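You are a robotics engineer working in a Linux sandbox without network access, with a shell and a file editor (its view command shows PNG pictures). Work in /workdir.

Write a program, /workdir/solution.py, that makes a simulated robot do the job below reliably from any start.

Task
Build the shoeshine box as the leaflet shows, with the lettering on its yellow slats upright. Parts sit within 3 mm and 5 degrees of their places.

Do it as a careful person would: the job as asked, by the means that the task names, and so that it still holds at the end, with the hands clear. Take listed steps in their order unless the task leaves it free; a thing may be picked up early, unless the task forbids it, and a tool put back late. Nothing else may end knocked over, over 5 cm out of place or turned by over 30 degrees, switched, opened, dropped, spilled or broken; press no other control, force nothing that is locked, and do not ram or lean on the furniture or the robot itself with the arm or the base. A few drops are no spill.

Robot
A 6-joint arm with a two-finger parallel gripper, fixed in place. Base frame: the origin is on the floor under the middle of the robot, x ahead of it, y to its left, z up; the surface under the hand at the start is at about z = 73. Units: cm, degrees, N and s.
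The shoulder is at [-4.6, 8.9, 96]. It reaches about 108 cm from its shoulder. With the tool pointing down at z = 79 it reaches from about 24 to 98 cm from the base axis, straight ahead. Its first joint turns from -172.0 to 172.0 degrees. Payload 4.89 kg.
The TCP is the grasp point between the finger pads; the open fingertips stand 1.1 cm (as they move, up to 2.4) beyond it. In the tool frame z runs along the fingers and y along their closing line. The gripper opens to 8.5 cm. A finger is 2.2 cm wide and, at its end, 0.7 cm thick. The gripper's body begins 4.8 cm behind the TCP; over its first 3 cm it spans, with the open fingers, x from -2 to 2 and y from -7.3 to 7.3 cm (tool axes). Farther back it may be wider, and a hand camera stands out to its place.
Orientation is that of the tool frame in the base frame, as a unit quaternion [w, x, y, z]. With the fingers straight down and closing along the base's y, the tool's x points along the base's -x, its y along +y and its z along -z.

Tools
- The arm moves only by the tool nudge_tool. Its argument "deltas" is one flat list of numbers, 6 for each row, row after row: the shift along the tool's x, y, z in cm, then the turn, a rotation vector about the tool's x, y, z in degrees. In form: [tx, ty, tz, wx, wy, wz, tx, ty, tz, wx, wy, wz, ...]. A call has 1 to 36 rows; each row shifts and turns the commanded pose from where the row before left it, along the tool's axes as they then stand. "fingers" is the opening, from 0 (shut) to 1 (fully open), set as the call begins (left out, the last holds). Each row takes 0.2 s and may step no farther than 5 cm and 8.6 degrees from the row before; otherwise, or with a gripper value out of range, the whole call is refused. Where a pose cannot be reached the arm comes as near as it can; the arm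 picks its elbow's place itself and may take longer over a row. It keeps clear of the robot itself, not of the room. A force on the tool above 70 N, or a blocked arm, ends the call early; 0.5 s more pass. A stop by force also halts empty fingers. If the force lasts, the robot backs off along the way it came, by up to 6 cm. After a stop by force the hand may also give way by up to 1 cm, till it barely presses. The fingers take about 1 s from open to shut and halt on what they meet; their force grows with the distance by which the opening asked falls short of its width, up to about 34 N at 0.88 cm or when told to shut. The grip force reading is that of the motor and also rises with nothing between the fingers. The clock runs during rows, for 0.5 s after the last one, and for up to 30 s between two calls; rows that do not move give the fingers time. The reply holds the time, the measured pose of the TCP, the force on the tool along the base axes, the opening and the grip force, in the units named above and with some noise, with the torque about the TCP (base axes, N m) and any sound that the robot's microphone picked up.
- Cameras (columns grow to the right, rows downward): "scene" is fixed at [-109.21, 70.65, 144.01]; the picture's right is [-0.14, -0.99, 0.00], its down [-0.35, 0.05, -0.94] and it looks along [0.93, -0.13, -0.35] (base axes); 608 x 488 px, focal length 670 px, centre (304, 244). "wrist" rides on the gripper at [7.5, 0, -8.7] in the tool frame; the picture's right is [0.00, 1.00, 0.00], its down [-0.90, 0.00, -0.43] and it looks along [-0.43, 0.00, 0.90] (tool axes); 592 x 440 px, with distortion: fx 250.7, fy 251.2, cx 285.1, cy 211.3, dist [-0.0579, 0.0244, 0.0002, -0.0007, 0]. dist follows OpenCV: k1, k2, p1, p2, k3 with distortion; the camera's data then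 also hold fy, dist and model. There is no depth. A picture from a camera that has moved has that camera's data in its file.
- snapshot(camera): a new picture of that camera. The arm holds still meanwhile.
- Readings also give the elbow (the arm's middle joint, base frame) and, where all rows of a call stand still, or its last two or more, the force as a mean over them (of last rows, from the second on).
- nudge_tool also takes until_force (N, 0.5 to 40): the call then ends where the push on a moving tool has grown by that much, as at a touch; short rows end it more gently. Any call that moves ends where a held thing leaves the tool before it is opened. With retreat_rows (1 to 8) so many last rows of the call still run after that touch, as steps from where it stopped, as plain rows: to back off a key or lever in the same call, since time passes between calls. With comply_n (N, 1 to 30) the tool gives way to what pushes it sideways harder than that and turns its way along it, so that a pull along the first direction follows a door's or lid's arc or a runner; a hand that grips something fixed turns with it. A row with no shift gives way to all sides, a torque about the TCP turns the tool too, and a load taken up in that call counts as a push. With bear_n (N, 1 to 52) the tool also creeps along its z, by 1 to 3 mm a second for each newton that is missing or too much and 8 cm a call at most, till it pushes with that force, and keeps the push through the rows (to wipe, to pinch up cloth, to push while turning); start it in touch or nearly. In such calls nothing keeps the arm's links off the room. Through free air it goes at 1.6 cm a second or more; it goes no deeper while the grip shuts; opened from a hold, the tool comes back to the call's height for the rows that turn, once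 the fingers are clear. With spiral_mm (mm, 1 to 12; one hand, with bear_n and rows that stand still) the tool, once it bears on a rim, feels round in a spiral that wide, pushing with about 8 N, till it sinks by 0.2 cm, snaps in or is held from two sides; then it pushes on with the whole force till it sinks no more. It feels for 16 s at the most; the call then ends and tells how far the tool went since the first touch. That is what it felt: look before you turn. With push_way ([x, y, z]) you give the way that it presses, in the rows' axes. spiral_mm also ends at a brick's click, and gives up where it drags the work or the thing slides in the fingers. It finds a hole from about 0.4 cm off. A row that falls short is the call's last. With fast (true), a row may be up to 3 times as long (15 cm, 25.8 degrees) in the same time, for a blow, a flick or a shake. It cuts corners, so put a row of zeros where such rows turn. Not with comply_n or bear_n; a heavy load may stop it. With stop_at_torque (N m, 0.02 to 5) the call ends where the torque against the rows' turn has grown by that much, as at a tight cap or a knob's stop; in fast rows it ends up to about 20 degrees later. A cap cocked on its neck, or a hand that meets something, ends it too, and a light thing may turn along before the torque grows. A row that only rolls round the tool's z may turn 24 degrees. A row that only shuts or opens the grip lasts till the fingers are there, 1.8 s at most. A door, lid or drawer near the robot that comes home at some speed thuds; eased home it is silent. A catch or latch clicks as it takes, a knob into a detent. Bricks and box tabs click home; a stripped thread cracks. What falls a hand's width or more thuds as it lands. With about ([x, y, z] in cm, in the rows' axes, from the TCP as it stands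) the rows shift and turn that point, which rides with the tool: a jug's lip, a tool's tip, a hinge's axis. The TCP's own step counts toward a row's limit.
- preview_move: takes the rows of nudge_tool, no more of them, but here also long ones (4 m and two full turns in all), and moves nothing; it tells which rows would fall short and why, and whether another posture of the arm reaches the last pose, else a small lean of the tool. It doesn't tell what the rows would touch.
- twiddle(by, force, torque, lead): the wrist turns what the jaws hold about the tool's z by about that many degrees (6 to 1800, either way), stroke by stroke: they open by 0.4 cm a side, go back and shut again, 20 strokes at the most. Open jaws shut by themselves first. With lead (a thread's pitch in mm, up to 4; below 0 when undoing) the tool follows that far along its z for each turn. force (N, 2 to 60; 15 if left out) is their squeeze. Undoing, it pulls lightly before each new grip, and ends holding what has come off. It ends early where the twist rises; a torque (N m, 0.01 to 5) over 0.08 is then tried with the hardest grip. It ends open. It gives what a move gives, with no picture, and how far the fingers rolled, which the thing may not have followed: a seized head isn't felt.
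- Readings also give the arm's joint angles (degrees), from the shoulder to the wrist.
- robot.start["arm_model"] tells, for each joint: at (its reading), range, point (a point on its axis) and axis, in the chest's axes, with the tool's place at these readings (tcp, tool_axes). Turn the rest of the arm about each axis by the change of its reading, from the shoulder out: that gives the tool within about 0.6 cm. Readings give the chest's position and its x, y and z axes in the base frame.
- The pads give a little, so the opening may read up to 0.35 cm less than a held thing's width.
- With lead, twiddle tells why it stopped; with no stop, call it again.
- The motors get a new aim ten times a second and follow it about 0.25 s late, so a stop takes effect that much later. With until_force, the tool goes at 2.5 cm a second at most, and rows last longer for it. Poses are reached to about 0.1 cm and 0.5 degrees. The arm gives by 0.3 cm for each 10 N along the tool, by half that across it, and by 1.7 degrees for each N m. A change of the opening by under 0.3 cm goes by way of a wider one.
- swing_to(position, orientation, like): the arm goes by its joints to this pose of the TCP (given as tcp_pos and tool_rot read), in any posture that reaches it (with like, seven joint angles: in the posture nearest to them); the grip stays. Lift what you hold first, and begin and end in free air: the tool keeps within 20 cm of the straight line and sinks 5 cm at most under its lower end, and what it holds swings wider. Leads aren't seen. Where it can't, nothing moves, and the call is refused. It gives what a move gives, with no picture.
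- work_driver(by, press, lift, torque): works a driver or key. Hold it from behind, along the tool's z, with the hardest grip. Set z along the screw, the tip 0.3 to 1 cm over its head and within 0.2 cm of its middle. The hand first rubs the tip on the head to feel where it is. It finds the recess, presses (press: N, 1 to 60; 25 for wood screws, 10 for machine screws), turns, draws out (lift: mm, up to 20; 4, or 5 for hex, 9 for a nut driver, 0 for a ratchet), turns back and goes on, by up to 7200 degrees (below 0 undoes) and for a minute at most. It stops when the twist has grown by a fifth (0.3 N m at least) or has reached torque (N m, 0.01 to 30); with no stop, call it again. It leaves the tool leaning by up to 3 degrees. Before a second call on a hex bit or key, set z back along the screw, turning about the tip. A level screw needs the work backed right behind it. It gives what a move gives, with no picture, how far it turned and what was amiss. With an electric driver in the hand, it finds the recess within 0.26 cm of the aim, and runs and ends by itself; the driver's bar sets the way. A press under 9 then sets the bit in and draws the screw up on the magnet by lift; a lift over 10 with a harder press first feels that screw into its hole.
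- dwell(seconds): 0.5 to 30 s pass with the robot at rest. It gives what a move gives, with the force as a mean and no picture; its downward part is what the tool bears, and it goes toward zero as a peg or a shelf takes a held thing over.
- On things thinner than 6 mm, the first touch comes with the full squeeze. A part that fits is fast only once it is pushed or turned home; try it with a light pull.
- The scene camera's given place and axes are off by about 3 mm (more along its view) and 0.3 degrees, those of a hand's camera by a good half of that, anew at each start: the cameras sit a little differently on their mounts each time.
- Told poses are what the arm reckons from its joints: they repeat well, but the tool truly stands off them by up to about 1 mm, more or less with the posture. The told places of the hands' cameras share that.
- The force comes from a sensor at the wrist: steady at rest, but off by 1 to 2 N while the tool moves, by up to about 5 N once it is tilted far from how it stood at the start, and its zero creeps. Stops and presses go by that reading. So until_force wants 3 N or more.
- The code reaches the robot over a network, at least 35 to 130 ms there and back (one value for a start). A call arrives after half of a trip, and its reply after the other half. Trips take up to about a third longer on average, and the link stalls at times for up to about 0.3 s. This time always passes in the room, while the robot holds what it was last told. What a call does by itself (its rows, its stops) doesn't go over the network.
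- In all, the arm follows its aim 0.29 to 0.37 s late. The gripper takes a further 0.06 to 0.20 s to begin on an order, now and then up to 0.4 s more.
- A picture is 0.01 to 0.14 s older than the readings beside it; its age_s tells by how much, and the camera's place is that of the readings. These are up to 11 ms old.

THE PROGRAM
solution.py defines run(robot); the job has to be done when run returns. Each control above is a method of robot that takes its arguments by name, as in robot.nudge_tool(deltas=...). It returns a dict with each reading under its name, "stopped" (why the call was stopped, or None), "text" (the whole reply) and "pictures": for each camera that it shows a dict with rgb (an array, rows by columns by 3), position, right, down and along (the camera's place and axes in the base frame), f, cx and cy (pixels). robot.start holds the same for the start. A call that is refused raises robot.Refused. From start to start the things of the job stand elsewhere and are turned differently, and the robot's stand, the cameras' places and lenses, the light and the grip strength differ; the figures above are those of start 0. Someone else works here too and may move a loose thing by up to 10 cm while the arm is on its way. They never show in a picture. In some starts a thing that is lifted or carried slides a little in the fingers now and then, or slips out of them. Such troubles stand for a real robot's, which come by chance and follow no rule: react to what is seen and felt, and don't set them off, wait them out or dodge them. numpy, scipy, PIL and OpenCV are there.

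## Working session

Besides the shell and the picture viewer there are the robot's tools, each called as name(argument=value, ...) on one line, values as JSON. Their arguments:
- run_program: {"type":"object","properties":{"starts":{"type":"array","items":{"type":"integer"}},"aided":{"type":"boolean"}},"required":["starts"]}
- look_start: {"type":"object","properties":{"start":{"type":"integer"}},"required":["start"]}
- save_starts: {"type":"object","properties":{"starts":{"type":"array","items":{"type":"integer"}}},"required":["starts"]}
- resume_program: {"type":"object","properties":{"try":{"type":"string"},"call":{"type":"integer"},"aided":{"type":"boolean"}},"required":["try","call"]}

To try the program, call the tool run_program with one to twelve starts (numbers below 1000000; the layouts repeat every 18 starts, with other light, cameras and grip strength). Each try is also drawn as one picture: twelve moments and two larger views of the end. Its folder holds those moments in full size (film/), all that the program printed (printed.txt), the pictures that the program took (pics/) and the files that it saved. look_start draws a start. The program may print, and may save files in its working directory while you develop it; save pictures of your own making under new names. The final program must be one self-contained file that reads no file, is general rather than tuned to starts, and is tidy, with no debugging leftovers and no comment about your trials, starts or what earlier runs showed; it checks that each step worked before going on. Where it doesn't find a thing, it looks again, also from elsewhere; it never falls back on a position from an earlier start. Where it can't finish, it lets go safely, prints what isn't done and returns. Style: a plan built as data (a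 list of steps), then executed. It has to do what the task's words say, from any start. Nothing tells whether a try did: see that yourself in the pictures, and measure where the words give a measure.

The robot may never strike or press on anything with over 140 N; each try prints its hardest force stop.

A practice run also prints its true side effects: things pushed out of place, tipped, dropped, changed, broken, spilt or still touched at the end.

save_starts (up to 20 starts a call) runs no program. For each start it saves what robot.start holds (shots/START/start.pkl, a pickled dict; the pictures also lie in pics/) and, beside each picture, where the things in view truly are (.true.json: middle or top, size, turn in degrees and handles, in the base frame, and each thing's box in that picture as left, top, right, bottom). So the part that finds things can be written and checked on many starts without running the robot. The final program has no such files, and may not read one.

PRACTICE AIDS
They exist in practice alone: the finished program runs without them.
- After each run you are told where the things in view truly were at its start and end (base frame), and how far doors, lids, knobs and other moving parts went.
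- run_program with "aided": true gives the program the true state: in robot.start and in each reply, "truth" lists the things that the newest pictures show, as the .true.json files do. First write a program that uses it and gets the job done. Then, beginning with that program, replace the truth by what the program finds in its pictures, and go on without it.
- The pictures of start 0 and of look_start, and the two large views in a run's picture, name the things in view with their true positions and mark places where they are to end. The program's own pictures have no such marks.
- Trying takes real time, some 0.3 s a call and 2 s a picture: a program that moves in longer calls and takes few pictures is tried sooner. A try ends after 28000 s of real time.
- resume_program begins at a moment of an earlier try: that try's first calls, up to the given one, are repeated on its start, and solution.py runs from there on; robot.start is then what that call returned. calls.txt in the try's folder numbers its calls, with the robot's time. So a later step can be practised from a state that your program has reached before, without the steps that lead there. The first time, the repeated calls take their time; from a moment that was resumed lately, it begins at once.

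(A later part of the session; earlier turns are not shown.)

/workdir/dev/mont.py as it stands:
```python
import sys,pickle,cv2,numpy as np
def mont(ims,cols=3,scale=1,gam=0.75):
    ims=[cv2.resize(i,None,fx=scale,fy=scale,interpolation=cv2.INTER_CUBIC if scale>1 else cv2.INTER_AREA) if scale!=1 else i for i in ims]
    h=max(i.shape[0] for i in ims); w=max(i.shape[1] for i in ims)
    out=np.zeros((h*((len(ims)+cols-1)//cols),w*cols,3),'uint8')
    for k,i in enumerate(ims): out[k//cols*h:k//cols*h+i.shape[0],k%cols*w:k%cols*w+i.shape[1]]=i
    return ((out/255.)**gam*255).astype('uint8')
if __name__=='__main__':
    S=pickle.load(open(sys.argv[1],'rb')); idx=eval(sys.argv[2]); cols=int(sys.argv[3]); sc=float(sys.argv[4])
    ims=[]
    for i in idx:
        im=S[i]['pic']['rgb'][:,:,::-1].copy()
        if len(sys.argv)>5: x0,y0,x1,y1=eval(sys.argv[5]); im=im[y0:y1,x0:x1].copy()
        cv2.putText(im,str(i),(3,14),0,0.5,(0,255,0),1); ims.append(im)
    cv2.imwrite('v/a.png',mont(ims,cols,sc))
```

run_program(starts=[4], aided=true)

```text
start 4: the program ran to its end; ended at 81 s after 72 calls; force stops 0; side effects: sb end0 is still touched; picture: runs/005_start4/film.png
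truly, at the start (base frame, cm): floor board middle [33.1, 36.0, 73.8], turned 39.0 degrees; end panel middle [42.9, 20.4, 81.4], turned -45.0 degrees; end panel middle [48.2, 15.1, 81.4], turned -45.0 degrees; yellow slat middle [20.4, 46.7, 74.7], turned 49.0 degrees; notched slat middle [8.9, 58.7, 75.2], turned 45.0 degrees; yellow slat middle [12.4, 52.5, 75.2], turned 49.0 degrees; notched slat middle [5.9, 65.8, 74.7], turned 43.0 degrees; divider middle [54.7, 33.9, 77.6], turned -45.0 degrees; divider middle [58.1, 30.5, 77.6], turned -45.0 degrees; divider middle [61.5, 27.2, 77.6], turned -45.0 degrees; top board middle [2.6, 69.8, 75.1], turned 45.0 degrees; sole tread middle [43.3, 52.7, 74.2], turned -46.0 degrees; heel tread middle [16.1, 82.9, 74.6], turned 111.0 degrees; leaflet middle [59.6, 61.2, 86.3], turned -45.0 degrees
truly, at the end (base frame, cm): floor board middle [33.1, 36.0, 73.8], turned 39.0 degrees; end panel middle [-10.4, 44.1, 109.9], turned 179.0 degrees; end panel middle [48.2, 15.1, 81.4], turned -45.0 degrees; yellow slat middle [20.4, 46.7, 74.7], turned 49.0 degrees; notched slat middle [8.9, 58.7, 75.2], turned 45.0 degrees; yellow slat middle [12.4, 52.5, 75.2], turned 49.0 degrees; notched slat middle [5.9, 65.8, 74.7], turned 43.0 degrees; divider middle [54.7, 33.9, 77.6], turned -45.0 degrees; divider middle [58.1, 30.5, 77.6], turned -45.0 degrees; divider middle [61.5, 27.2, 77.6], turned -45.0 degrees; top board middle [2.6, 69.8, 75.1], turned 45.0 degrees; sole tread middle [43.1, 52.8, 74.2], turned -47.0 degrees; heel tread middle [16.1, 82.9, 74.6], turned 111.0 degrees
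37.5 []
grip [43.3, 52.65, 76.07] [  0.22  -0.19 -91.05] [0.9, 0.5, 2.5] [-0.04, 0.0, -0.02] 5.71 40.5 39.6
go [43.3 52.7 95. ] err [-0.06  0.   -0.05] [-0.15 -0.06 -0.01] None [42.8, 23.9, 0.0, 89.7, 113.6, 90.2, 88.8] 41.3 []
go [ -5  48 106] err [ 0.06 -0.19  0.08] [0.11 0.34 0.34] None [86.8, -1.6, 0.0, 103.7, 102.1, 89.7, 86.5] 44.8 []
go [-25  44 112] err [ 0.04  0.04 -0.04] [ 0.11 -0.34 -0.11] None [110.8, 4.1, 0.0, 89.2, 93.3, 90.3, 111.0] 46.8 []
go [-25  44 112] err [ 0.03  0.04 -0.07] [-0.08  0.08  0.  ] None [110.6, 4.0, 0.0, 89.3, 93.3, 89.9, 20.6] 49.9 []
go [ -5  48 106] err [-0.02  0.03  0.03] [-0.11 -0.11  0.34] None [87.2, -1.1, 0.0, 103.3, 102.0, 90.1, 86.9] 53.0 []
go [43.3 52.7 95. ] err [ 0.1  -0.24 -0.17] [ 0.    0.   -0.05] None [42.5, 23.8, 0.0, 90.1, 113.9, 90.0, 88.5] 56.3 []
go [43.3 52.7 76.2] err [-0.18 -0.01 -0.06] [ 0.    0.   -0.05] None [42.8, 38.6, 0.0, 98.8, 137.4, 90.0, 88.8] 57.9 []
go [ 43.3  52.7 100. ] err [ 0.13 -0.01  0.04] [ 0.11 -0.04 -0.05] None [42.6, 21.6, 0.0, 85.1, 106.8, 90.0, 88.7] 61.4 []
go [ 42.9  20.4 100. ] err [0.02 0.02 0.03] [-0.19  0.17  0.13] None [10.5, -9.0, 0.0, 119.5, 110.4, 90.1, -34.7] 64.4 []
go [42.9 20.4 86.5] err [-0.06  0.03  0.01] [0.17 0.19 0.03] None [10.4, 3.0, 0.0, 132.0, 134.9, 89.8, -34.7] 65.9 []
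grip [42.79, 20.46, 86.44] [0.49 0.33 0.03] [-1.4, 1.4, 0.1] [0.16, 0.26, -0.02] 1.2 41.7 67.6
go [ 42.9  20.4 112. ] err [-0.06  0.19  0.05] [-0.21 -0.09  0.03] None [10.9, -12.4, 0.0, 104.3, 91.9, 90.2, -34.1] 69.7 []
lift [42.84, 20.59, 112.05] [-0.21 -0.09  0.03] [0.2, 0.0, -1.1] [0.0, 0.03, -0.02] 1.2 41.8 69.7
time: 69.7
tcp_pos: [42.84, 20.59, 112.05]
tool_rot: [0.0, -0.383, 0.924, -0.002]
force: [0.2, 0.0, -1.1]
ft_torque: [0.0, 0.03, -0.02]
gripper_width: 1.2
gripper_force: 41.8
joint angles: [10.9, -12.4, 0.0, 104.3, 91.9, 90.2, -34.1]
elbow: [-3.1, -0.99, 137.5]
joints allow a turn about the tool's z of: [200.0, -140.0]
chest position: [-0.01, -0.02, 95.99]
chest axes: [[1.0, 0.0, 0.0], [0.0, 1.0, 0.0], [0.0, 0.0, 1.0]]
go [ 25  45 115] err [ 0.05  0.06 -0.2 ] [-0.17 -0.19  0.03] None [51.3, -2.9, 0.0, 92.0, 89.1, 90.2, 6.3] 72.1 []
go [-10  44 115] err [0.01 0.03 0.08] [-0.32  0.16 -0.08] None [93.2, -5.7, 0.0, 94.2, 88.3, 89.8, 3.3] 74.7 []
go [-10  44 115] err [ 0.04  0.1  -0.03] [ 0.34 -0.11  0.  ] None [93.4, -5.9, 0.0, 94.7, 89.2, 90.1, -86.6] 77.8 []
go [-10  44 115] err [-0.07  0.01 -0.03] [ 0.08 -0.24 -1.13] None [93.6, -5.8, 0.0, 94.5, 88.8, 90.3, -175.3] 81.0 []
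```

```bash
cd /workdir; head -48 runs/005_start4/printed.txt | cut -c1-170; python3 - <<'EOF'
import pickle,sys,cv2
sys.path.insert(0,'dev'); from mont import mont
S=pickle.load(open('runs/005_start4/shots.pkl','rb'))
print([(i,s['tag'],s['pic']['rgb'].shape[0]) for i,s in enumerate(S)])
EOF
python3 dev/mont.py runs/005_start4/shots.pkl "[0,10,12,16,17,21,22,23,11,15,14,20]" 3 1
```

```text
go [ 33  38 100] err [ 0.03 -0.01 -0.02] [-0.17 -0.19 -0.08] None [38.0, -2.5, 0.0, 113.8, 111.3, 90.3, -6.9] 1.9 []
still [33.01, 37.99, 99.98] [-0.17 -0.19 -0.33] [0.4, 0.7, 0.2] [-0.1, 0.06, -0.01] 8.53 0.1 2.7
still [33.02, 37.99, 99.98] [-0.17 -0.19 -0.33] [0.3, 0.4, 0.3] [-0.06, 0.03, -0.01] 8.53 0.1 3.5
still [33.02, 37.99, 99.98] [-0.17 -0.19 -0.33] [0.6, 0.9, 0.2] [-0.12, 0.09, -0.01] 8.53 0.0 4.4
still [33.02, 37.99, 99.98] [-0.17 -0.19 -0.33] [0.8, 0.4, 0.4] [-0.06, 0.11, -0.02] 8.53 0.0 5.2
small [33.02, 37.99, 99.98] [-0.17 -0.19 -0.33] [0.7, 0.6, 0.5] [-0.07, 0.09, -0.02] 8.53 0.0 6.1
small [33.02, 37.96, 99.9] [-0.17 -0.19 -0.33] [0.9, 0.5, 0.7] [-0.07, 0.13, -0.01] 8.53 0.2 7.0
small [33.03, 37.96, 99.91] [-0.17 -0.19 -0.33] [1.0, 0.6, 0.5] [-0.1, 0.14, -0.02] 8.53 0.0 7.8
small [33.03, 37.96, 99.9] [-0.17 -0.19 -0.33] [0.7, 0.6, 0.7] [-0.1, 0.09, -0.01] 8.53 0.1 8.7
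small [33.03, 37.96, 99.9] [-0.17 -0.19 -0.33] [0.5, 0.9, 1.1] [-0.14, 0.07, -0.01] 8.53 0.0 9.5
0.2 [33.03, 37.98, 99.69] [-0.17 -0.19 -0.33] [0.0, -0.2, 0.5] [0.03, 0.0, 0.0] 8.53 0.0 10.4
0.2 [33.02, 37.99, 99.49] [-0.17 -0.19 -0.33] [0.8, 0.6, -0.1] [-0.08, 0.11, -0.03] 8.53 0.0 11.2
0.2 [33.03, 37.98, 99.28] [-0.17 -0.19 -0.33] [0.8, 0.2, -0.7] [-0.03, 0.12, 0.0] 8.53 0.0 12.1
1 [33.01, 37.97, 100.32] [-0.12 -0.3  -0.33] [1.2, 0.3, -0.3] [-0.04, 0.17, -0.02] 8.53 0.0 12.9
1 [33.02, 37.97, 101.25] [-0.17 -0.19 -0.33] [1.2, -0.3, -0.4] [0.05, 0.2, -0.03] 8.53 0.1 13.8
1 [33.02, 37.96, 102.31] [-0.17 -0.19 -0.33] [0.5, -0.4, -0.3] [0.06, 0.07, -0.02] 8.53 0.1 14.6
rot [33.03, 37.96, 102.31] [-0.17 -0.19 -0.33] [0.9, -0.4, -0.5] [0.06, 0.14, -0.03] 8.53 0.0 15.5
rot [33.03, 37.96, 102.31] [-0.17 -0.19 -0.33] [0.6, -0.3, -0.7] [0.04, 0.09, -0.03] 8.53 0.0 16.3
rot [33.03, 37.96, 102.31] [-0.17 -0.19 -0.33] [0.7, -0.1, -0.9] [0.02, 0.1, -0.04] 8.53 0.0 17.2
dwell [33.03, 37.96, 102.31] [-0.17 -0.19 -0.33] [0.4, -0.3, -0.5] [0.05, 0.07, -0.02] 8.53 0.1 18.7
go [ 10  46 100] err [-0.08  0.15  0.04] [-0.11  0.11 -0.46] None [68.3, -2.9, 0.0, 114.1, 111.1, 89.9, 68.7] 20.8 []
f1.00 [9.98, 46.13, 100.04] [ -0.14   0.33 -45.34] [0.5, 0.0, -0.1] [0.02, 0.08, -0.01] 8.53 0.1 21.6
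f0.75 [9.98, 46.13, 100.04] [ -0.14   0.33 -45.34] [0.0, -0.2, 0.0] [0.06, 0.0, -0.02] 6.45 0.0 23.0
f0.50 [9.98, 46.13, 100.04] [ -0.14   0.33 -45.34] [0.0, 0.2, -0.1] [-0.01, 0.0, -0.01] 4.24 0.0 24.5
f0.30 [9.98, 46.13, 100.04] [ -0.14   0.33 -45.34] [0.5, 0.0, -0.4] [0.01, 0.05, -0.01] 2.52 0.0 25.9
f0.15 [9.98, 46.13, 100.04] [ -0.14   0.33 -45.34] [0.1, -0.2, -0.4] [0.04, 0.0, -0.01] 1.32 0.1 27.2
f0.00 [9.98, 46.13, 100.04] [ -0.14   0.33 -45.34] [0.5, -0.2, -0.6] [0.06, 0.06, -0.01] 0.0 31.8 28.6
time: 28.6
tcp_pos: [9.98, 46.13, 100.04]
tool_rot: [-0.003, 0.003, 1.0, 0.0]
force: [0.5, -0.2, -0.6]
mean force: [0.42, -0.15, -0.51]
ft_torque: [0.06, 0.06, -0.01]
gripper_width: 0.0
gripper_force: 31.8
joint angles: [68.1, -3.0, 0.0, 114.2, 111.1, 89.7, 68.4]
elbow: [4.5, -1.8, 138.41]
joints allow a turn about the tool's z of: [100.0, -240.0]
chest position: [-0.01, -0.02, 95.99]
chest axes: [[1.0, 0.0, 0.0], [0.0, 1.0, 0.0], [0.0, 0.0, 1.0]]
go [ 10  46 100] err [ 0.03 -0.07  0.01] [-0.16  0.    0.16] None [68.1, -3.2, 0.0, 114.5, 111.2, 90.1, -22.1] 31.8 []
go [43.3 52.7 90. ] err [0.05 0.09 0.15] [ 0.3   0.12 -0.16] None [42.7, 26.9, 0.0, 93.0, 120.1, 89.7, 88.7] 36.1 []
go [43.3 52.7 76. ] err [ 0.04 -0.06  0.03] [ 0.17 -0.2  -0.05] None [42.7, 38.7, 0.0, 98.9, 137.9, 89.9, 88.6] 37.5 []
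grip [43.3, 52.65, 76.07] [  0.22  -0.19 -91.05] [0.9, 0.5, 2.5] [-0.04, 0.0, -0.02] 5.71 40.5 39.6
go [43.3 52.7 95. ] err [-0.06  0.   -0.05] [-0.15 -0.06 -0.01] None [42.8, 23.9, 0.0, 89.7, 113.6, 90.2, 88.8] 41.3 []
go [ -5  48 106] err [ 0.06 -0.19  0.08] [0.11 0.34 0.34] None [86.8, -1.6, 0.0, 103.7, 102.1, 89.7, 86.5] 44.8 []
go [-25  44 112] err [ 0.04  0.04 -0.04] [ 0.11 -0.34 -0.11] None [110.8, 4.1, 0.0, 89.2, 93.3, 90.3, 111.0] 46.8 []
go [-25  44 112] err [ 0.03  0.04 -0.07] [-0.08  0.08  0.  ] None [110.6, 4.0, 0.0, 89.3, 93.3, 89.9, 20.6] 49.9 []
[(0, 'f', 488), (1, 'f', 440), (2, 'f', 488), (3, 'f', 440), (4, 'f', 488), (5, 'f', 440), (6, 'f', 488), (7, 'f', 440), (8, 'f', 488), (9, 'f', 440), (10, 'f', 488), (11, 'f', 440), (12, 'side', 488), (13, 'pre', 440), (14, 'held', 440), (15, 'held', 440), (16, 'sole', 488), (17, 'sole', 488), (18, 'pre', 440), (19, 'held', 440), (20, 'held', 440), (21, 'panel', 488), (22, 'panel', 488), (23, 'panel', 488)]
```

View /workdir/v/a.png

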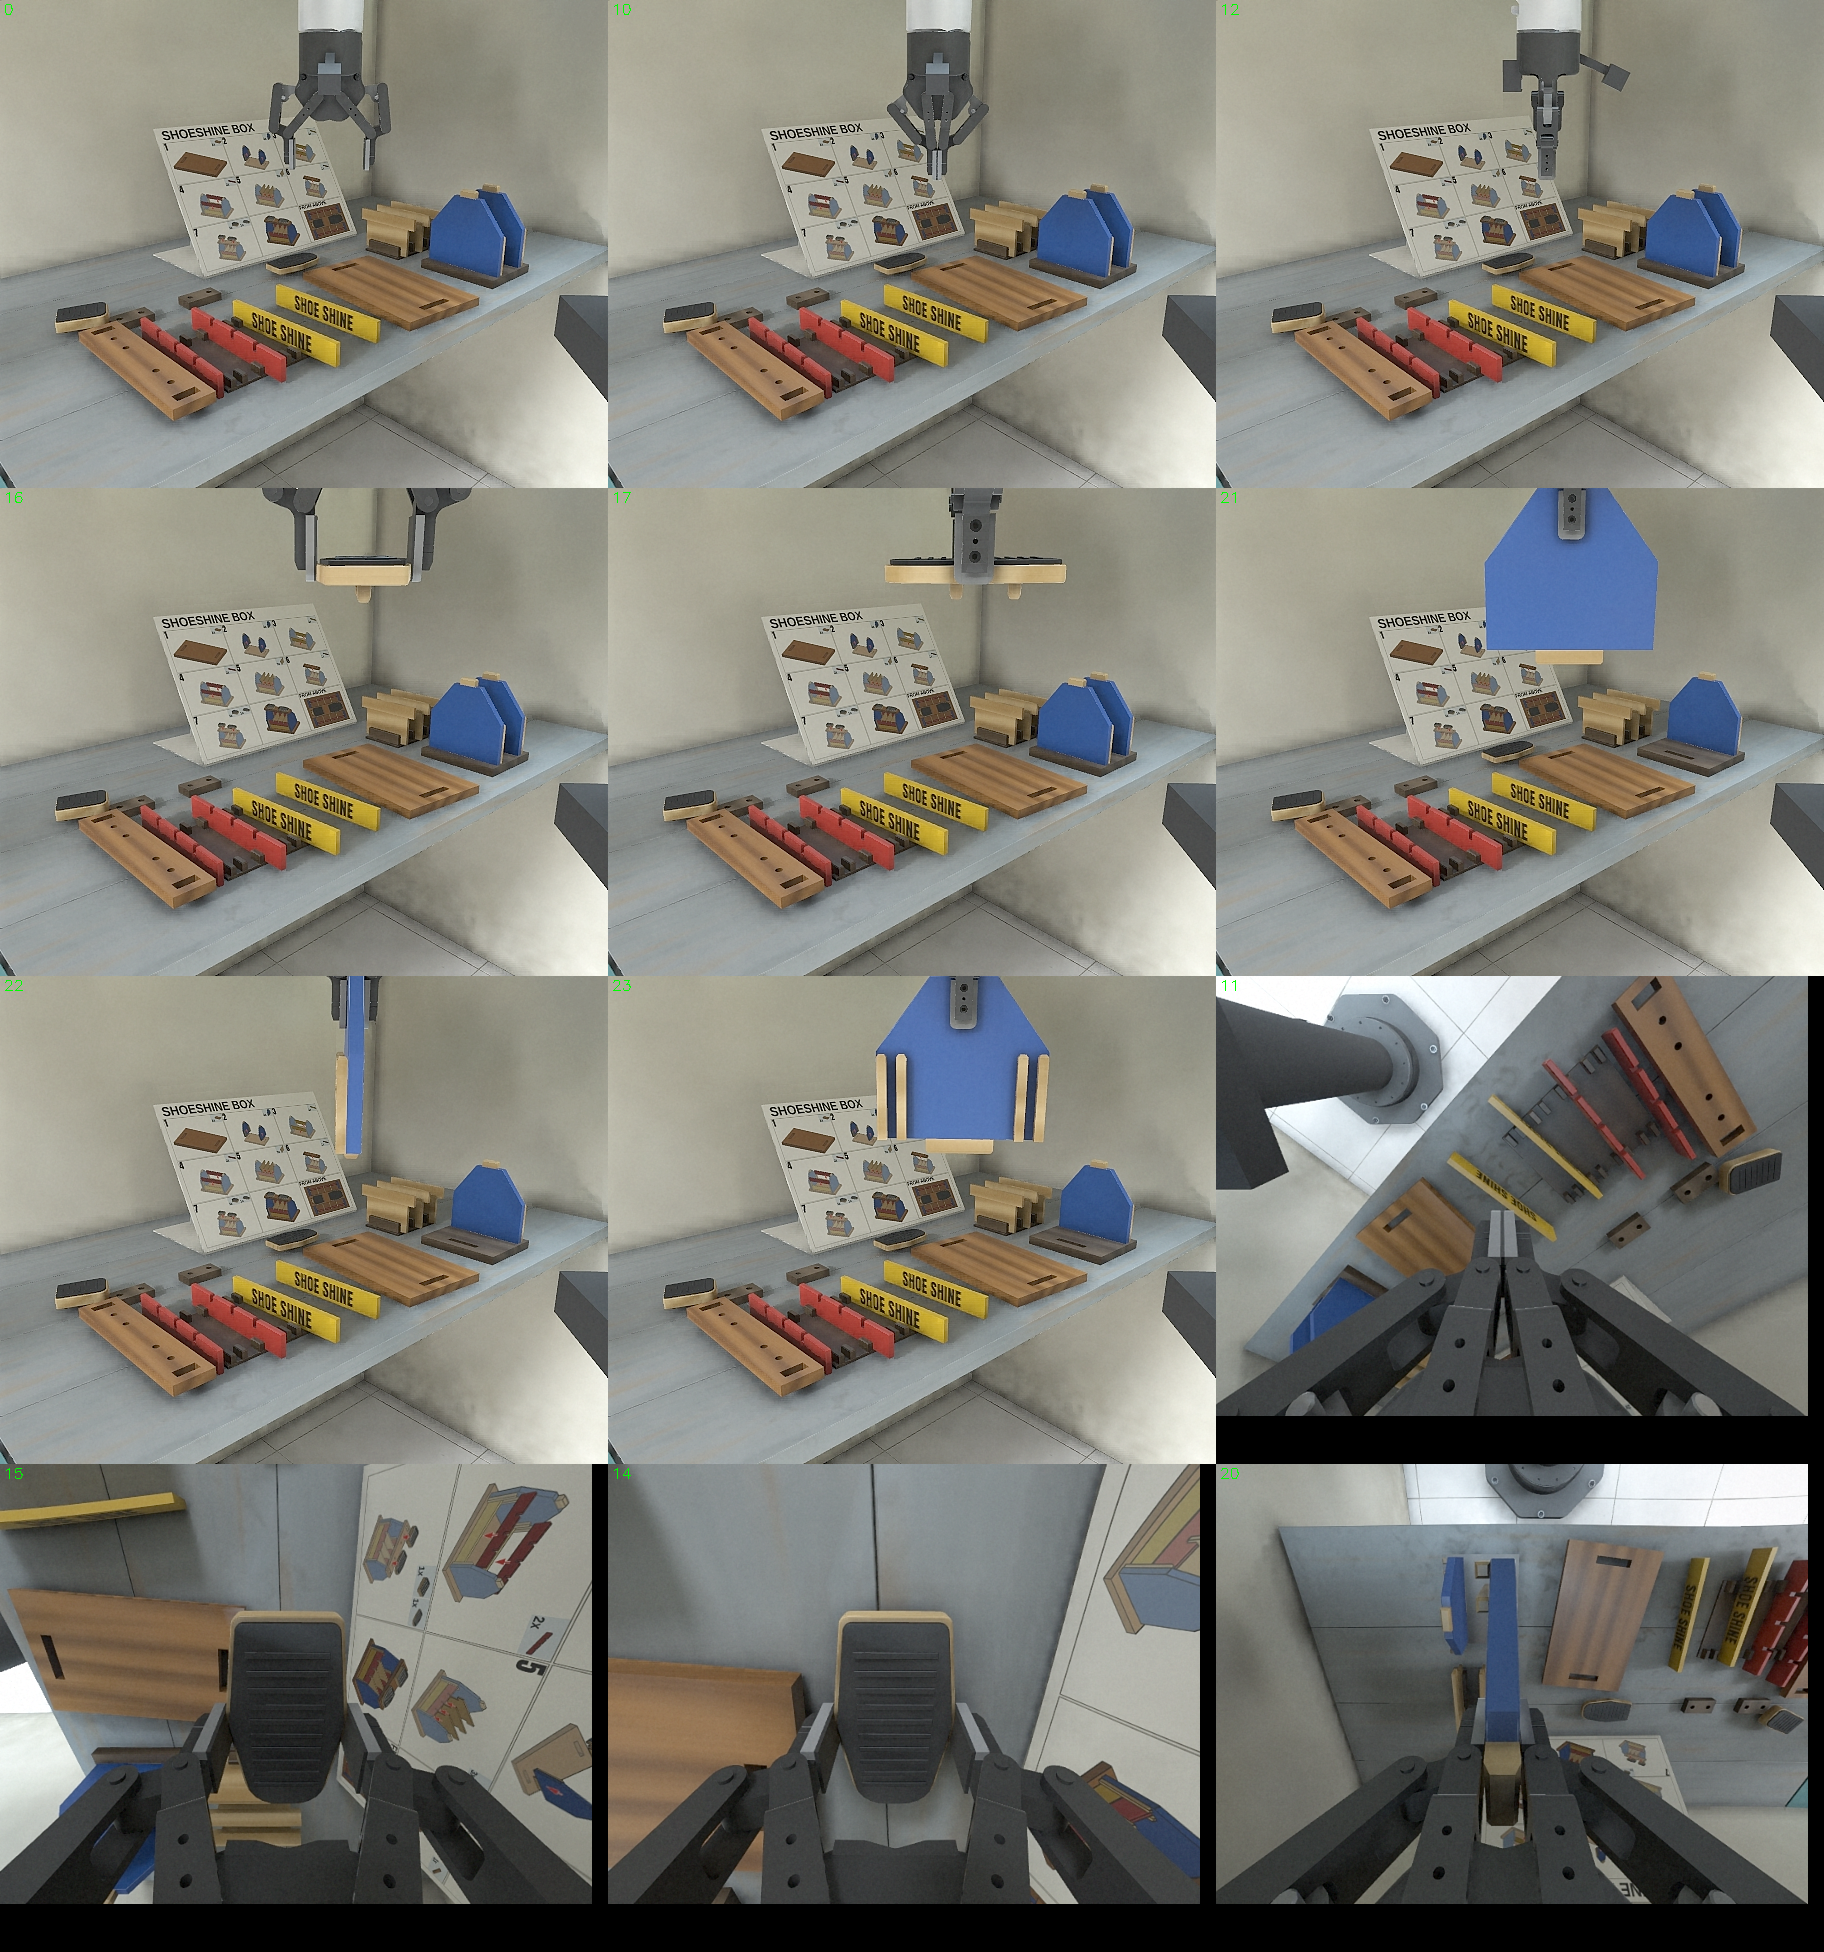

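```bash
cd /workdir; cat > dev/ortho.py <<'EOF'
import numpy as np,cv2,pickle,sys
sys.path.insert(0,'/workdir/dev'); from mont import mont
def proj(pic,P):
    Rc=np.stack([pic['right'],pic['down'],pic['along']]); Q=(P-pic['position'])@Rc.T
    x,y=Q[...,0]/Q[...,2],Q[...,1]/Q[...,2]
    if 'dist' in pic:
        k1,k2,p1,p2,k3=pic['dist']; r=x*x+y*y; s=1+k1*r+k2*r*r+k3*r**3
        x,y=x*s+2*p1*x*y+p2*(r+2*x*x),y*s+p1*(r+2*y*y)+2*p2*x*y
    return x*pic['f']+pic['cx']-0.5,y*pic.get('fy',pic['f'])+pic['cy']-0.5
def ortho(pic,o,a,b,ar,br,s=40,grid=True):
    A,B=np.meshgrid(np.arange(ar[0],ar[1],1/s),np.arange(br[0],br[1],1/s))
    P=np.array(o)+A[...,None]*np.array(a)+B[...,None]*np.array(b)
    u,v=proj(pic,P); im=cv2.remap(pic['rgb'][:,:,::-1].copy(),u.astype('f4'),v.astype('f4'),cv2.INTER_CUBIC)
    if grid:
        for i in range(int(np.ceil(ar[0])),int(ar[1])+1):
            for j in range(int(np.ceil(br[0])),int(br[1])+1):
                x,y=int(round((i-ar[0])*s)),int(round((j-br[0])*s)); cv2.drawMarker(im,(x,y),(0,255,0) if i and j else (0,0,255),cv2.MARKER_CROSS,3)
            cv2.putText(im,str(i),(int((i-ar[0])*s)-4,10),0,0.35,(0,255,0))
        for j in range(int(np.ceil(br[0])),int(br[1])+1): cv2.putText(im,str(j),(0,int((j-br[0])*s)+4),0,0.35,(0,255,0))
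    return im
EOF
python3 - <<'EOF'
import sys; sys.path.insert(0,'dev')
from ortho import *
S=pickle.load(open('runs/005_start4/shots.pkl','rb'))
def tool(i,ax,ar,br,s,off=0):
    p,R=S[i]['p'],S[i]['R']; return ortho(S[i]['pic'],p+off*R[:,1-ax],R[:,ax],R[:,2],ar,br,s)
ims=[tool(0,1,(-9,9),(-18,4),30),tool(10,1,(-9,9),(-18,4),30),tool(12,0,(-7,11),(-18,4),30)]
cv2.imwrite('v/a.png',mont(ims,3))
ims=[tool(23,0,(-9,9),(-2,15),45,0.6),tool(22,1,(-3,3),(-2,15),45),np.vstack([tool(17,0,(-6.5,6.5),(-2,4.5),45),tool(16,1,(-6.5,6.5),(-2,4.5),45)])]
h=max(i.shape[0] for i in ims); cv2.imwrite('v/b.png',np.hstack([np.pad(i,((0,h-i.shape[0]),(0,0),(0,0))) for i in ims]))
EOF
```

```text
(no output)
```

View /workdir/v/a.png

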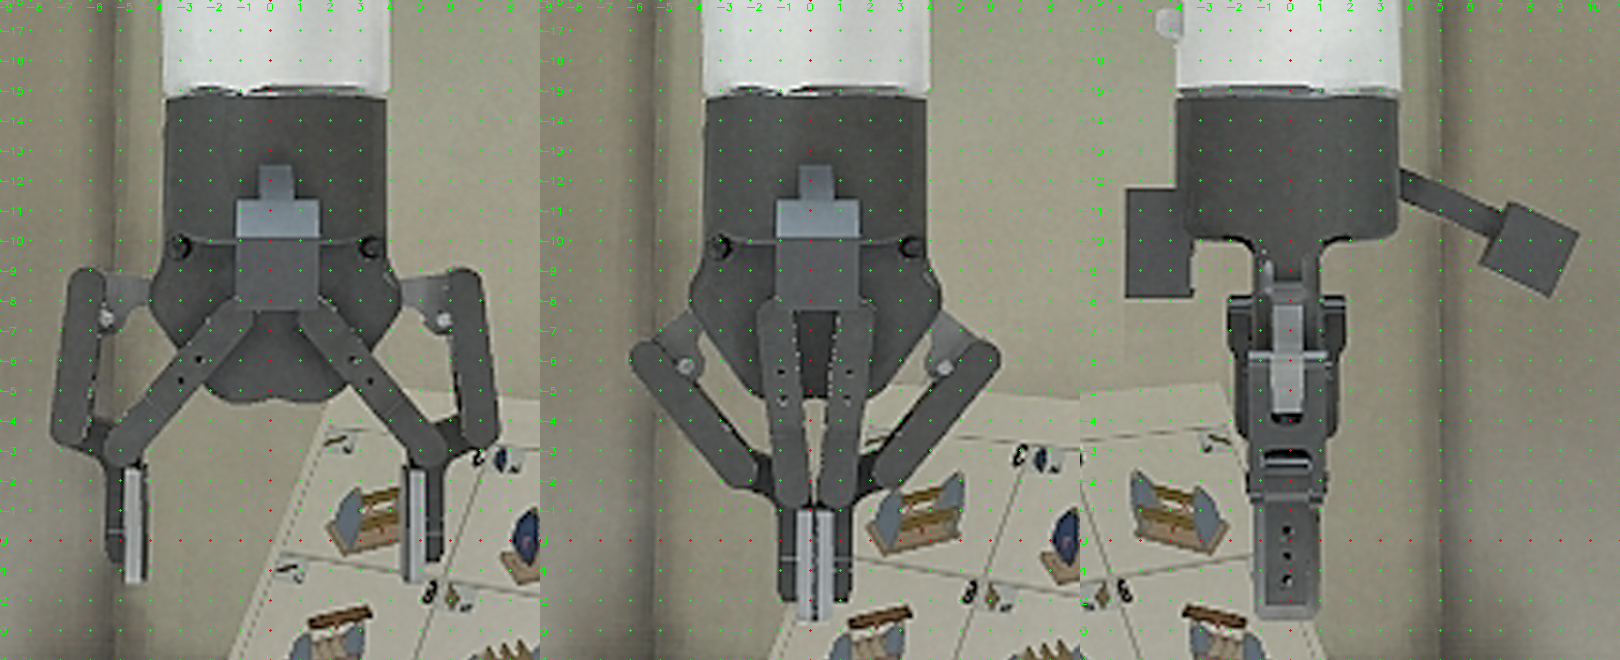

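View /workdir/v/b.png

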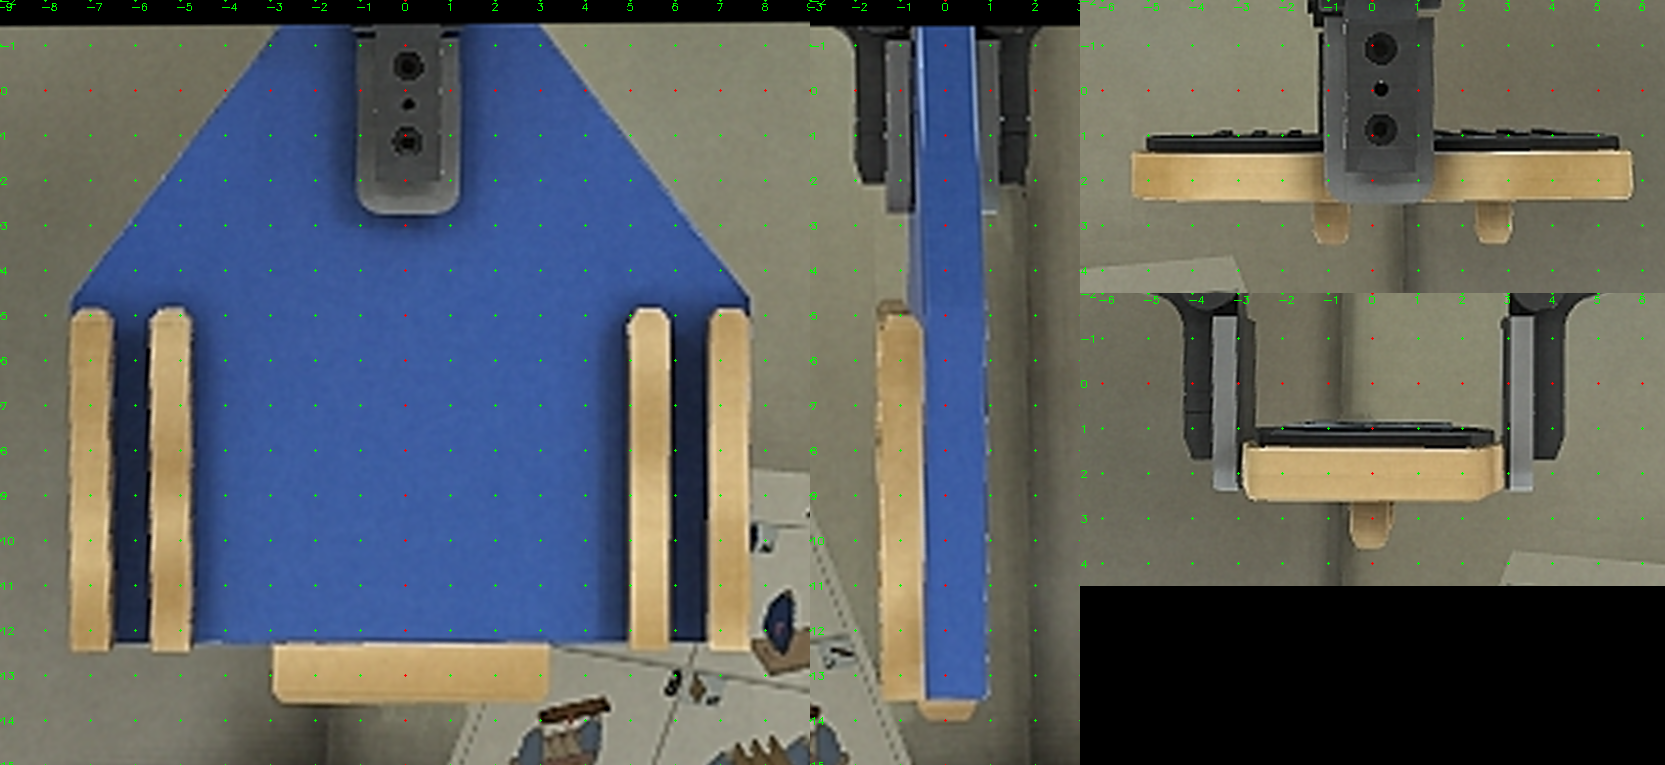

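```bash
cd /workdir; python3 - <<'EOF'
import sys; sys.path.insert(0,'dev')
from ortho import *
S=pickle.load(open('runs/004_start4/shots.pkl','rb'))
def ax(y): y=np.radians(y); return np.array([np.cos(y),np.sin(y),0]),np.array([np.sin(y),-np.cos(y),0])
Z=np.array([0,0,1.])
ims=[ortho(S[16]['pic'],[2.6,69.8,75.8],*ax(45),(-14,14),(-3.5,3.5),50),
 ortho(S[16]['pic'],np.array([8.9,58.7,77.0]),*ax(45),(-14,14),(-1.5,1.5),50),
 ortho(S[15]['pic'],np.array([8.9,58.7,75.25])+0.4*ax(45)[1],ax(45)[0],-Z,(-14,14),(-2.5,2.5),50),
 np.hstack([ortho(S[12]['pic'],[43.3,52.7,75.4],*ax(-46),(-6,6),(-4,4),50),ortho(S[19]['pic'],[16.1,82.9,76.1],*ax(111),(-5,5),(-4,4),50),ortho(S[0]['pic'],[33.1,36,74.6],*ax(39),(-14,-8),(-4,4),50)]),
]
cv2.imwrite('v/a.png',np.vstack(ims))
ims=[ortho(S[10]['pic'],np.array([61.5,27.2,77.6])+0.3*ax(-45)[0],ax(-45)[1],-Z,(-8,8),(-5,5),45),ortho(S[6]['pic'],np.array([48.2,15.1,81.4])+0.2*ax(-45)[0],ax(-45)[1],-Z,(-8,8),(-9,1),45)]
cv2.imwrite('v/b.png',np.hstack(ims))
EOF
```

```text
(no output)
```

View /workdir/v/a.png

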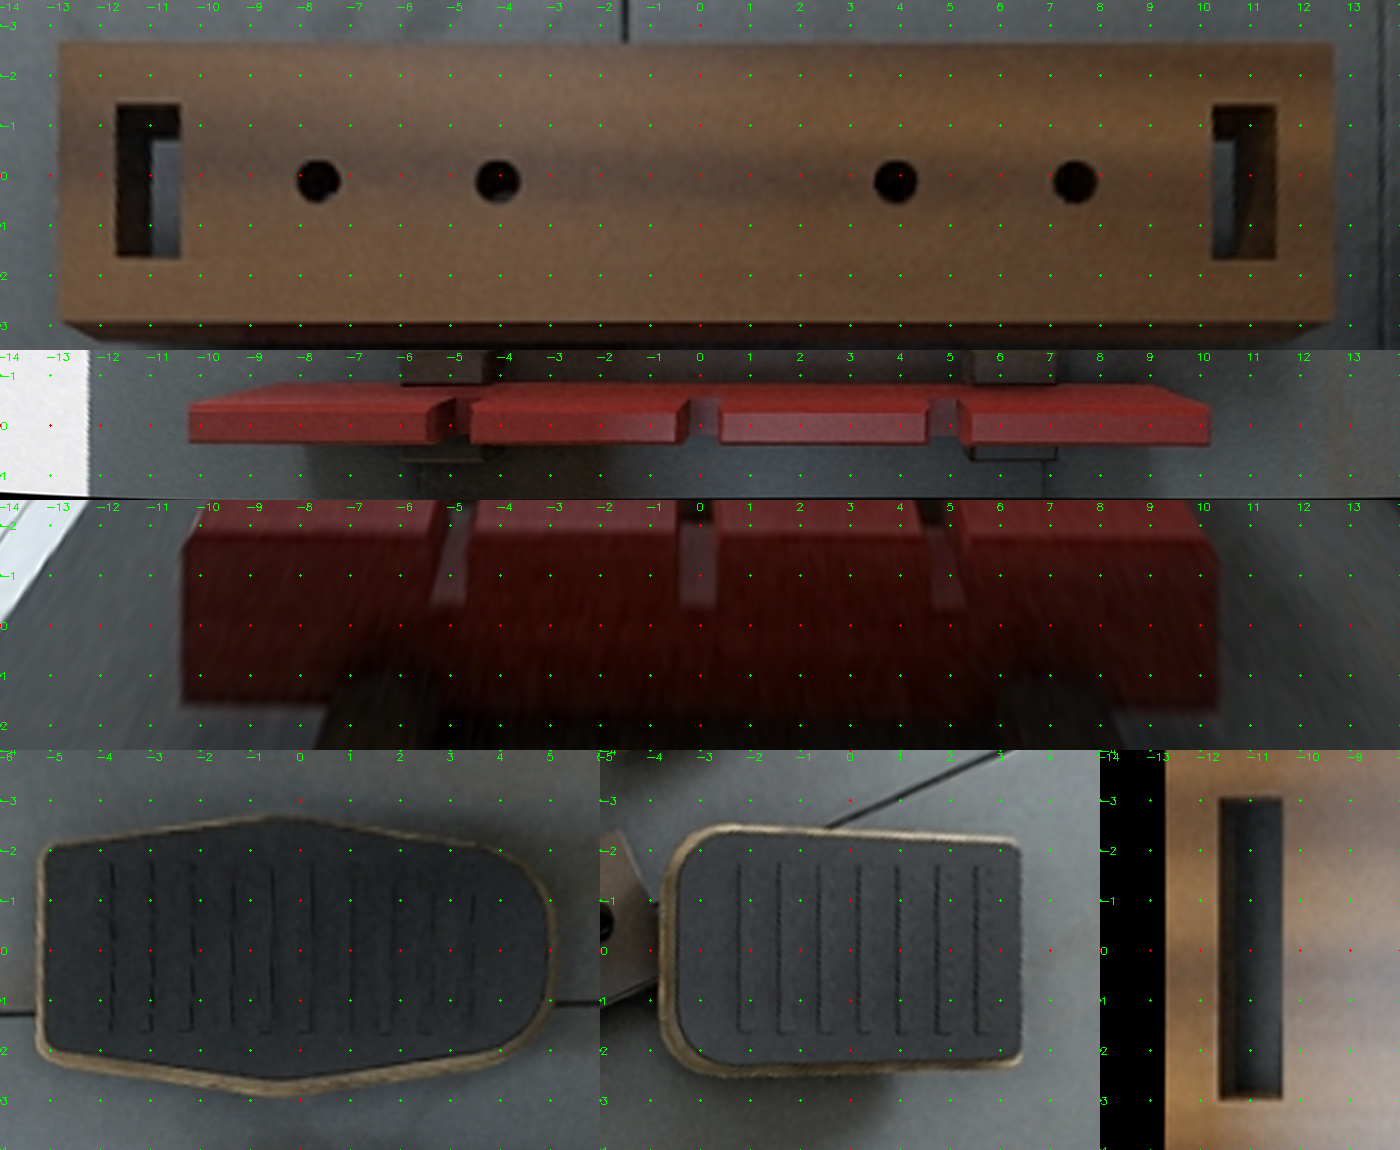

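View /workdir/v/b.png

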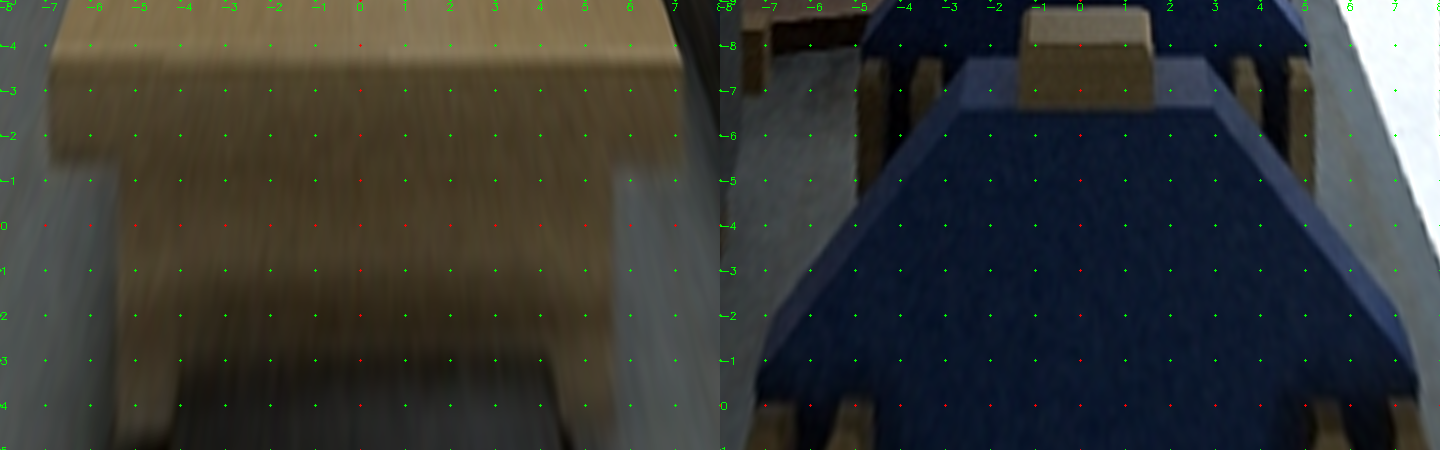

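```bash
cd /workdir; mkdir -p src data; cat > src/a_base.py <<'EOF'
"""Builds the shoeshine box of the leaflet. Lengths are in cm, poses are 4 x 4 matrices."""
import itertools

import cv2
import numpy as np
from scipy import ndimage
from scipy.spatial import ConvexHull
from scipy.spatial.transform import Rotation

TABLE = 73.0
X, Y, Z = np.eye(3)


class Trouble(Exception):
    """An action did not work out."""


def note(*words):
    print(*words, flush=True)


# ---------------------------------------------------------------- poses

def pose(position=(0, 0, 0), rotation=None):
    T = np.eye(4)
    T[:3, 3] = position
    if rotation is not None:
        T[:3, :3] = rotation
    return T


def matrix(rotvec):
    return cv2.Rodrigues(np.array(rotvec, float))[0]


def rotvec(R):
    return Rotation.from_matrix(R[:3, :3]).as_rotvec()


def shift(x=0.0, y=0.0, z=0.0):
    return pose((x, y, z))


def turn(axis, degrees):
    return pose(rotation=matrix(np.asarray(axis) * np.radians(degrees)))


def inv(T):
    return pose(-T[:3, :3].T @ T[:3, 3], T[:3, :3].T)


def apply(T, points):
    return np.asarray(points) @ T[:3, :3].T + T[:3, 3]


def raised(T, height):
    return shift(z=height) @ T


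def unit(v):
    return v / (np.linalg.norm(v, axis=-1, keepdims=True) + 1e-12)


def wrap(degrees):
    return (degrees + 180.0) % 360.0 - 180.0


def heading(v):
    return float(np.degrees(np.arctan2(v[1], v[0])))


def gap(A, B):
    """Distance and angle between two poses."""
    return np.linalg.norm(A[:3, 3] - B[:3, 3]), np.degrees(np.linalg.norm(rotvec(inv(A) @ B)))


def lean_and_yaw(R):
    """Splits a rotation into a lean (rotation vector) that follows a turn about the vertical."""
    axis = np.cross(Z, R[:3, 2])
    lean = unit(axis) * np.arctan2(np.linalg.norm(axis), R[2, 2])
    return lean, heading(matrix(-lean) @ R[:3, 0])


def tilt(T):
    """Angle between a pose's z axis and the vertical, either way up."""
    return float(np.degrees(np.arccos(min(1.0, abs(T[2, 2])))))


DOWN = turn(Y, 180)


def hand_pose(position, yaw, lean=(0, 0, 0)):
    """Fingers down, with the hand camera looking toward the heading yaw."""
    return pose(position, matrix(lean)) @ turn(Z, yaw) @ DOWN
EOF
cat > src/d_arm.py <<'EOF'


# ---------------------------------------------------------------- the arm

class Arm:
    """Moves the tool by rows and keeps the newest readings."""

    def __init__(self, robot):
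        self.robot = robot
        model = robot.start["arm_model"]
        self.used = [i for i, axis in enumerate(model["axis"]) if np.any(axis)]
        chest = pose(robot.start["chest position"], np.transpose(robot.start["chest axes"]))
        self.axes = unit(np.array(model["axis"])[self.used] @ chest[:3, :3].T)
        self.pivots = apply(chest, np.array(model["point"])[self.used])
        self.zero = np.radians(model["at"])[self.used]
        self.limits = np.radians(model["range"])[self.used]
        tool = Rotation.from_matrix(np.transpose(model["tool_axes"])).as_matrix()
        self.home = chest @ pose(model["tcp"], tool)
        self.base = self.pivots[0, :2]
        self.read(robot.start)
        self.aim = self.tool.copy()

    def read(self, reply):
        w, x, y, z = reply["tool_rot"]
        self.reply = reply
        self.tool = pose(reply["tcp_pos"], Rotation.from_quat([x, y, z, w]).as_matrix())
        self.joints = np.radians(reply["joint angles"])[self.used]
        self.width = reply["gripper_width"]
        self.force = np.array(reply.get("mean force", reply["force"]), float)

    def chain(self, joints):
        """The pose that each link has moved by, from the shoulder out."""
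        links, T = [], np.eye(4)
        for axis, pivot, angle in zip(self.axes, self.pivots, joints - self.zero):
            R = matrix(axis * angle)
            T = T @ pose(pivot - R @ pivot, R)
            links.append(T)
        return links

    def polar(self, T):
        """Bearing, radius, height, lean and roll of a tool pose; the roll stays off the wrist's stop."""
        offset = T[:2, 3] - self.base
        lean, yaw = lean_and_yaw(T @ DOWN)
        radius = np.linalg.norm(offset)
        first_joint = heading(offset) - np.degrees(np.arcsin(min(1.0, 2.7 / radius)))
        return np.r_[heading(offset), radius, T[2, 3], lean, wrap(yaw - first_joint) + first_joint]

    def from_polar(self, state):
        bearing, radius, height = np.radians(state[0]), state[1], state[2]
        xy = self.base + radius * np.array([np.cos(bearing), np.sin(bearing)])
        return hand_pose([*xy, height], state[6], state[3:6])

    def arc(self, A, B):
        """Poses from A to B that go round the robot's base."""
        a, b = self.polar(A), self.polar(B)
        length = np.hypot(np.radians(b[0] - a[0]) * max(a[1], b[1]), np.linalg.norm((b - a)[1:3]))
        angle = np.hypot(b[6] - a[6], np.degrees(np.linalg.norm((b - a)[3:6])))
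        n = int(max(length / 3.5, angle / 7.0)) + 1
        return [self.from_polar(a + (b - a) * k / n) for k in range(1, n + 1)]

    @staticmethod
    def line(A, B, step=3.0):
        distance, angle = gap(A, B)
        n = int(max(distance / step, angle / (2.0 * step))) + 1
        way, spin = B[:3, 3] - A[:3, 3], rotvec(inv(A) @ B)
        return [pose(A[:3, 3] + way * k / n, A[:3, :3] @ matrix(spin * k / n)) for k in range(1, n + 1)]

    def follow(self, path, **options):
        """Runs through the poses; tells whether the last one was reached without a stop."""
        for first in range(0, len(path), 36):
            rows = []
            for T in path[first:first + 36]:
                step = inv(self.aim) @ T
                rows += [*step[:3, 3], *np.degrees(rotvec(step))]
                self.aim = T
            self.read(self.robot.nudge_tool(deltas=[float(v) for v in rows], **options))
            distance, angle = gap(self.tool, self.aim)
            if self.reply["stopped"] or distance > 0.8 or angle > 2.5:
                self.aim = self.tool.copy()
                return False
        return True
EOF
cat src/a_base.py src/d_arm.py > solution.py; cat >> solution.py <<'EOF'
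import pickle
def run(robot):
    a=Arm(robot); shots=[]
    def shot(tag,cam='wrist'):
        r=robot.snapshot(camera=cam); shots.append(dict(tag=tag,pic=r['pictures'][cam],tool=a.tool,w=a.width,truth=r.get('truth'),q=a.reply['joint angles']))
    for c in ('scene','wrist'): shots.append(dict(tag='start',pic=robot.start['pictures'][c],tool=a.tool,w=a.width,truth=robot.start.get('truth'),q=a.reply['joint angles']))
    s=a.polar(a.aim); s[2]=104; a.follow(a.line(a.aim,a.from_polar(s)))
    views=[(15,52,0),(40,52,0),(65,52,0),(90,54,0),(95,76,-90),(77,76,-90),(59,76,-90),(41,76,-90),(23,70,-90),(30,66,110),(62,72,110)]
    for az,r,y in views:
        T=a.from_polar([az,r,104,0,0,0,az+y]); ok=a.follow(a.arc(a.aim,T)+[T,T]); shot('survey')
        if not ok: print('short',az,a.reply['text'])
    pickle.dump(shots,open('shots.pkl','wb'))
    if abs(robot.start['tcp_pos'][0]-32.36)<0.02:
        log=open('log.txt','w')
        for az,r,y in [(40,52,0),(45,60,70),(50,66,-40),(40,55,120),(44,70,10)]:
            T=a.from_polar([az,r,100,0,0,0,az+y]); a.follow(a.arc(a.aim,T)+[T])
            T=raised(T,-5); a.follow(a.line(a.aim,T,1.5))
            for i in range(5):
                print(az,i,np.round(a.tool[:3,3]-T[:3,3],2),np.round(np.degrees(rotvec(a.tool@inv(T))),2),a.reply['joint angles'],file=log)
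                a.follow([a.aim@inv(a.tool)@T])
            for i in range(3):
                T=raised(T,-1); a.follow(a.line(a.aim,raised(a.aim,-1),0.5))
                print(az,'d',np.round(a.tool[:3,3]-T[:3,3],2),np.round(np.degrees(rotvec(a.tool@inv(T))),2),a.reply['joint angles'],file=log)
EOF
```

```text
(no output)
```

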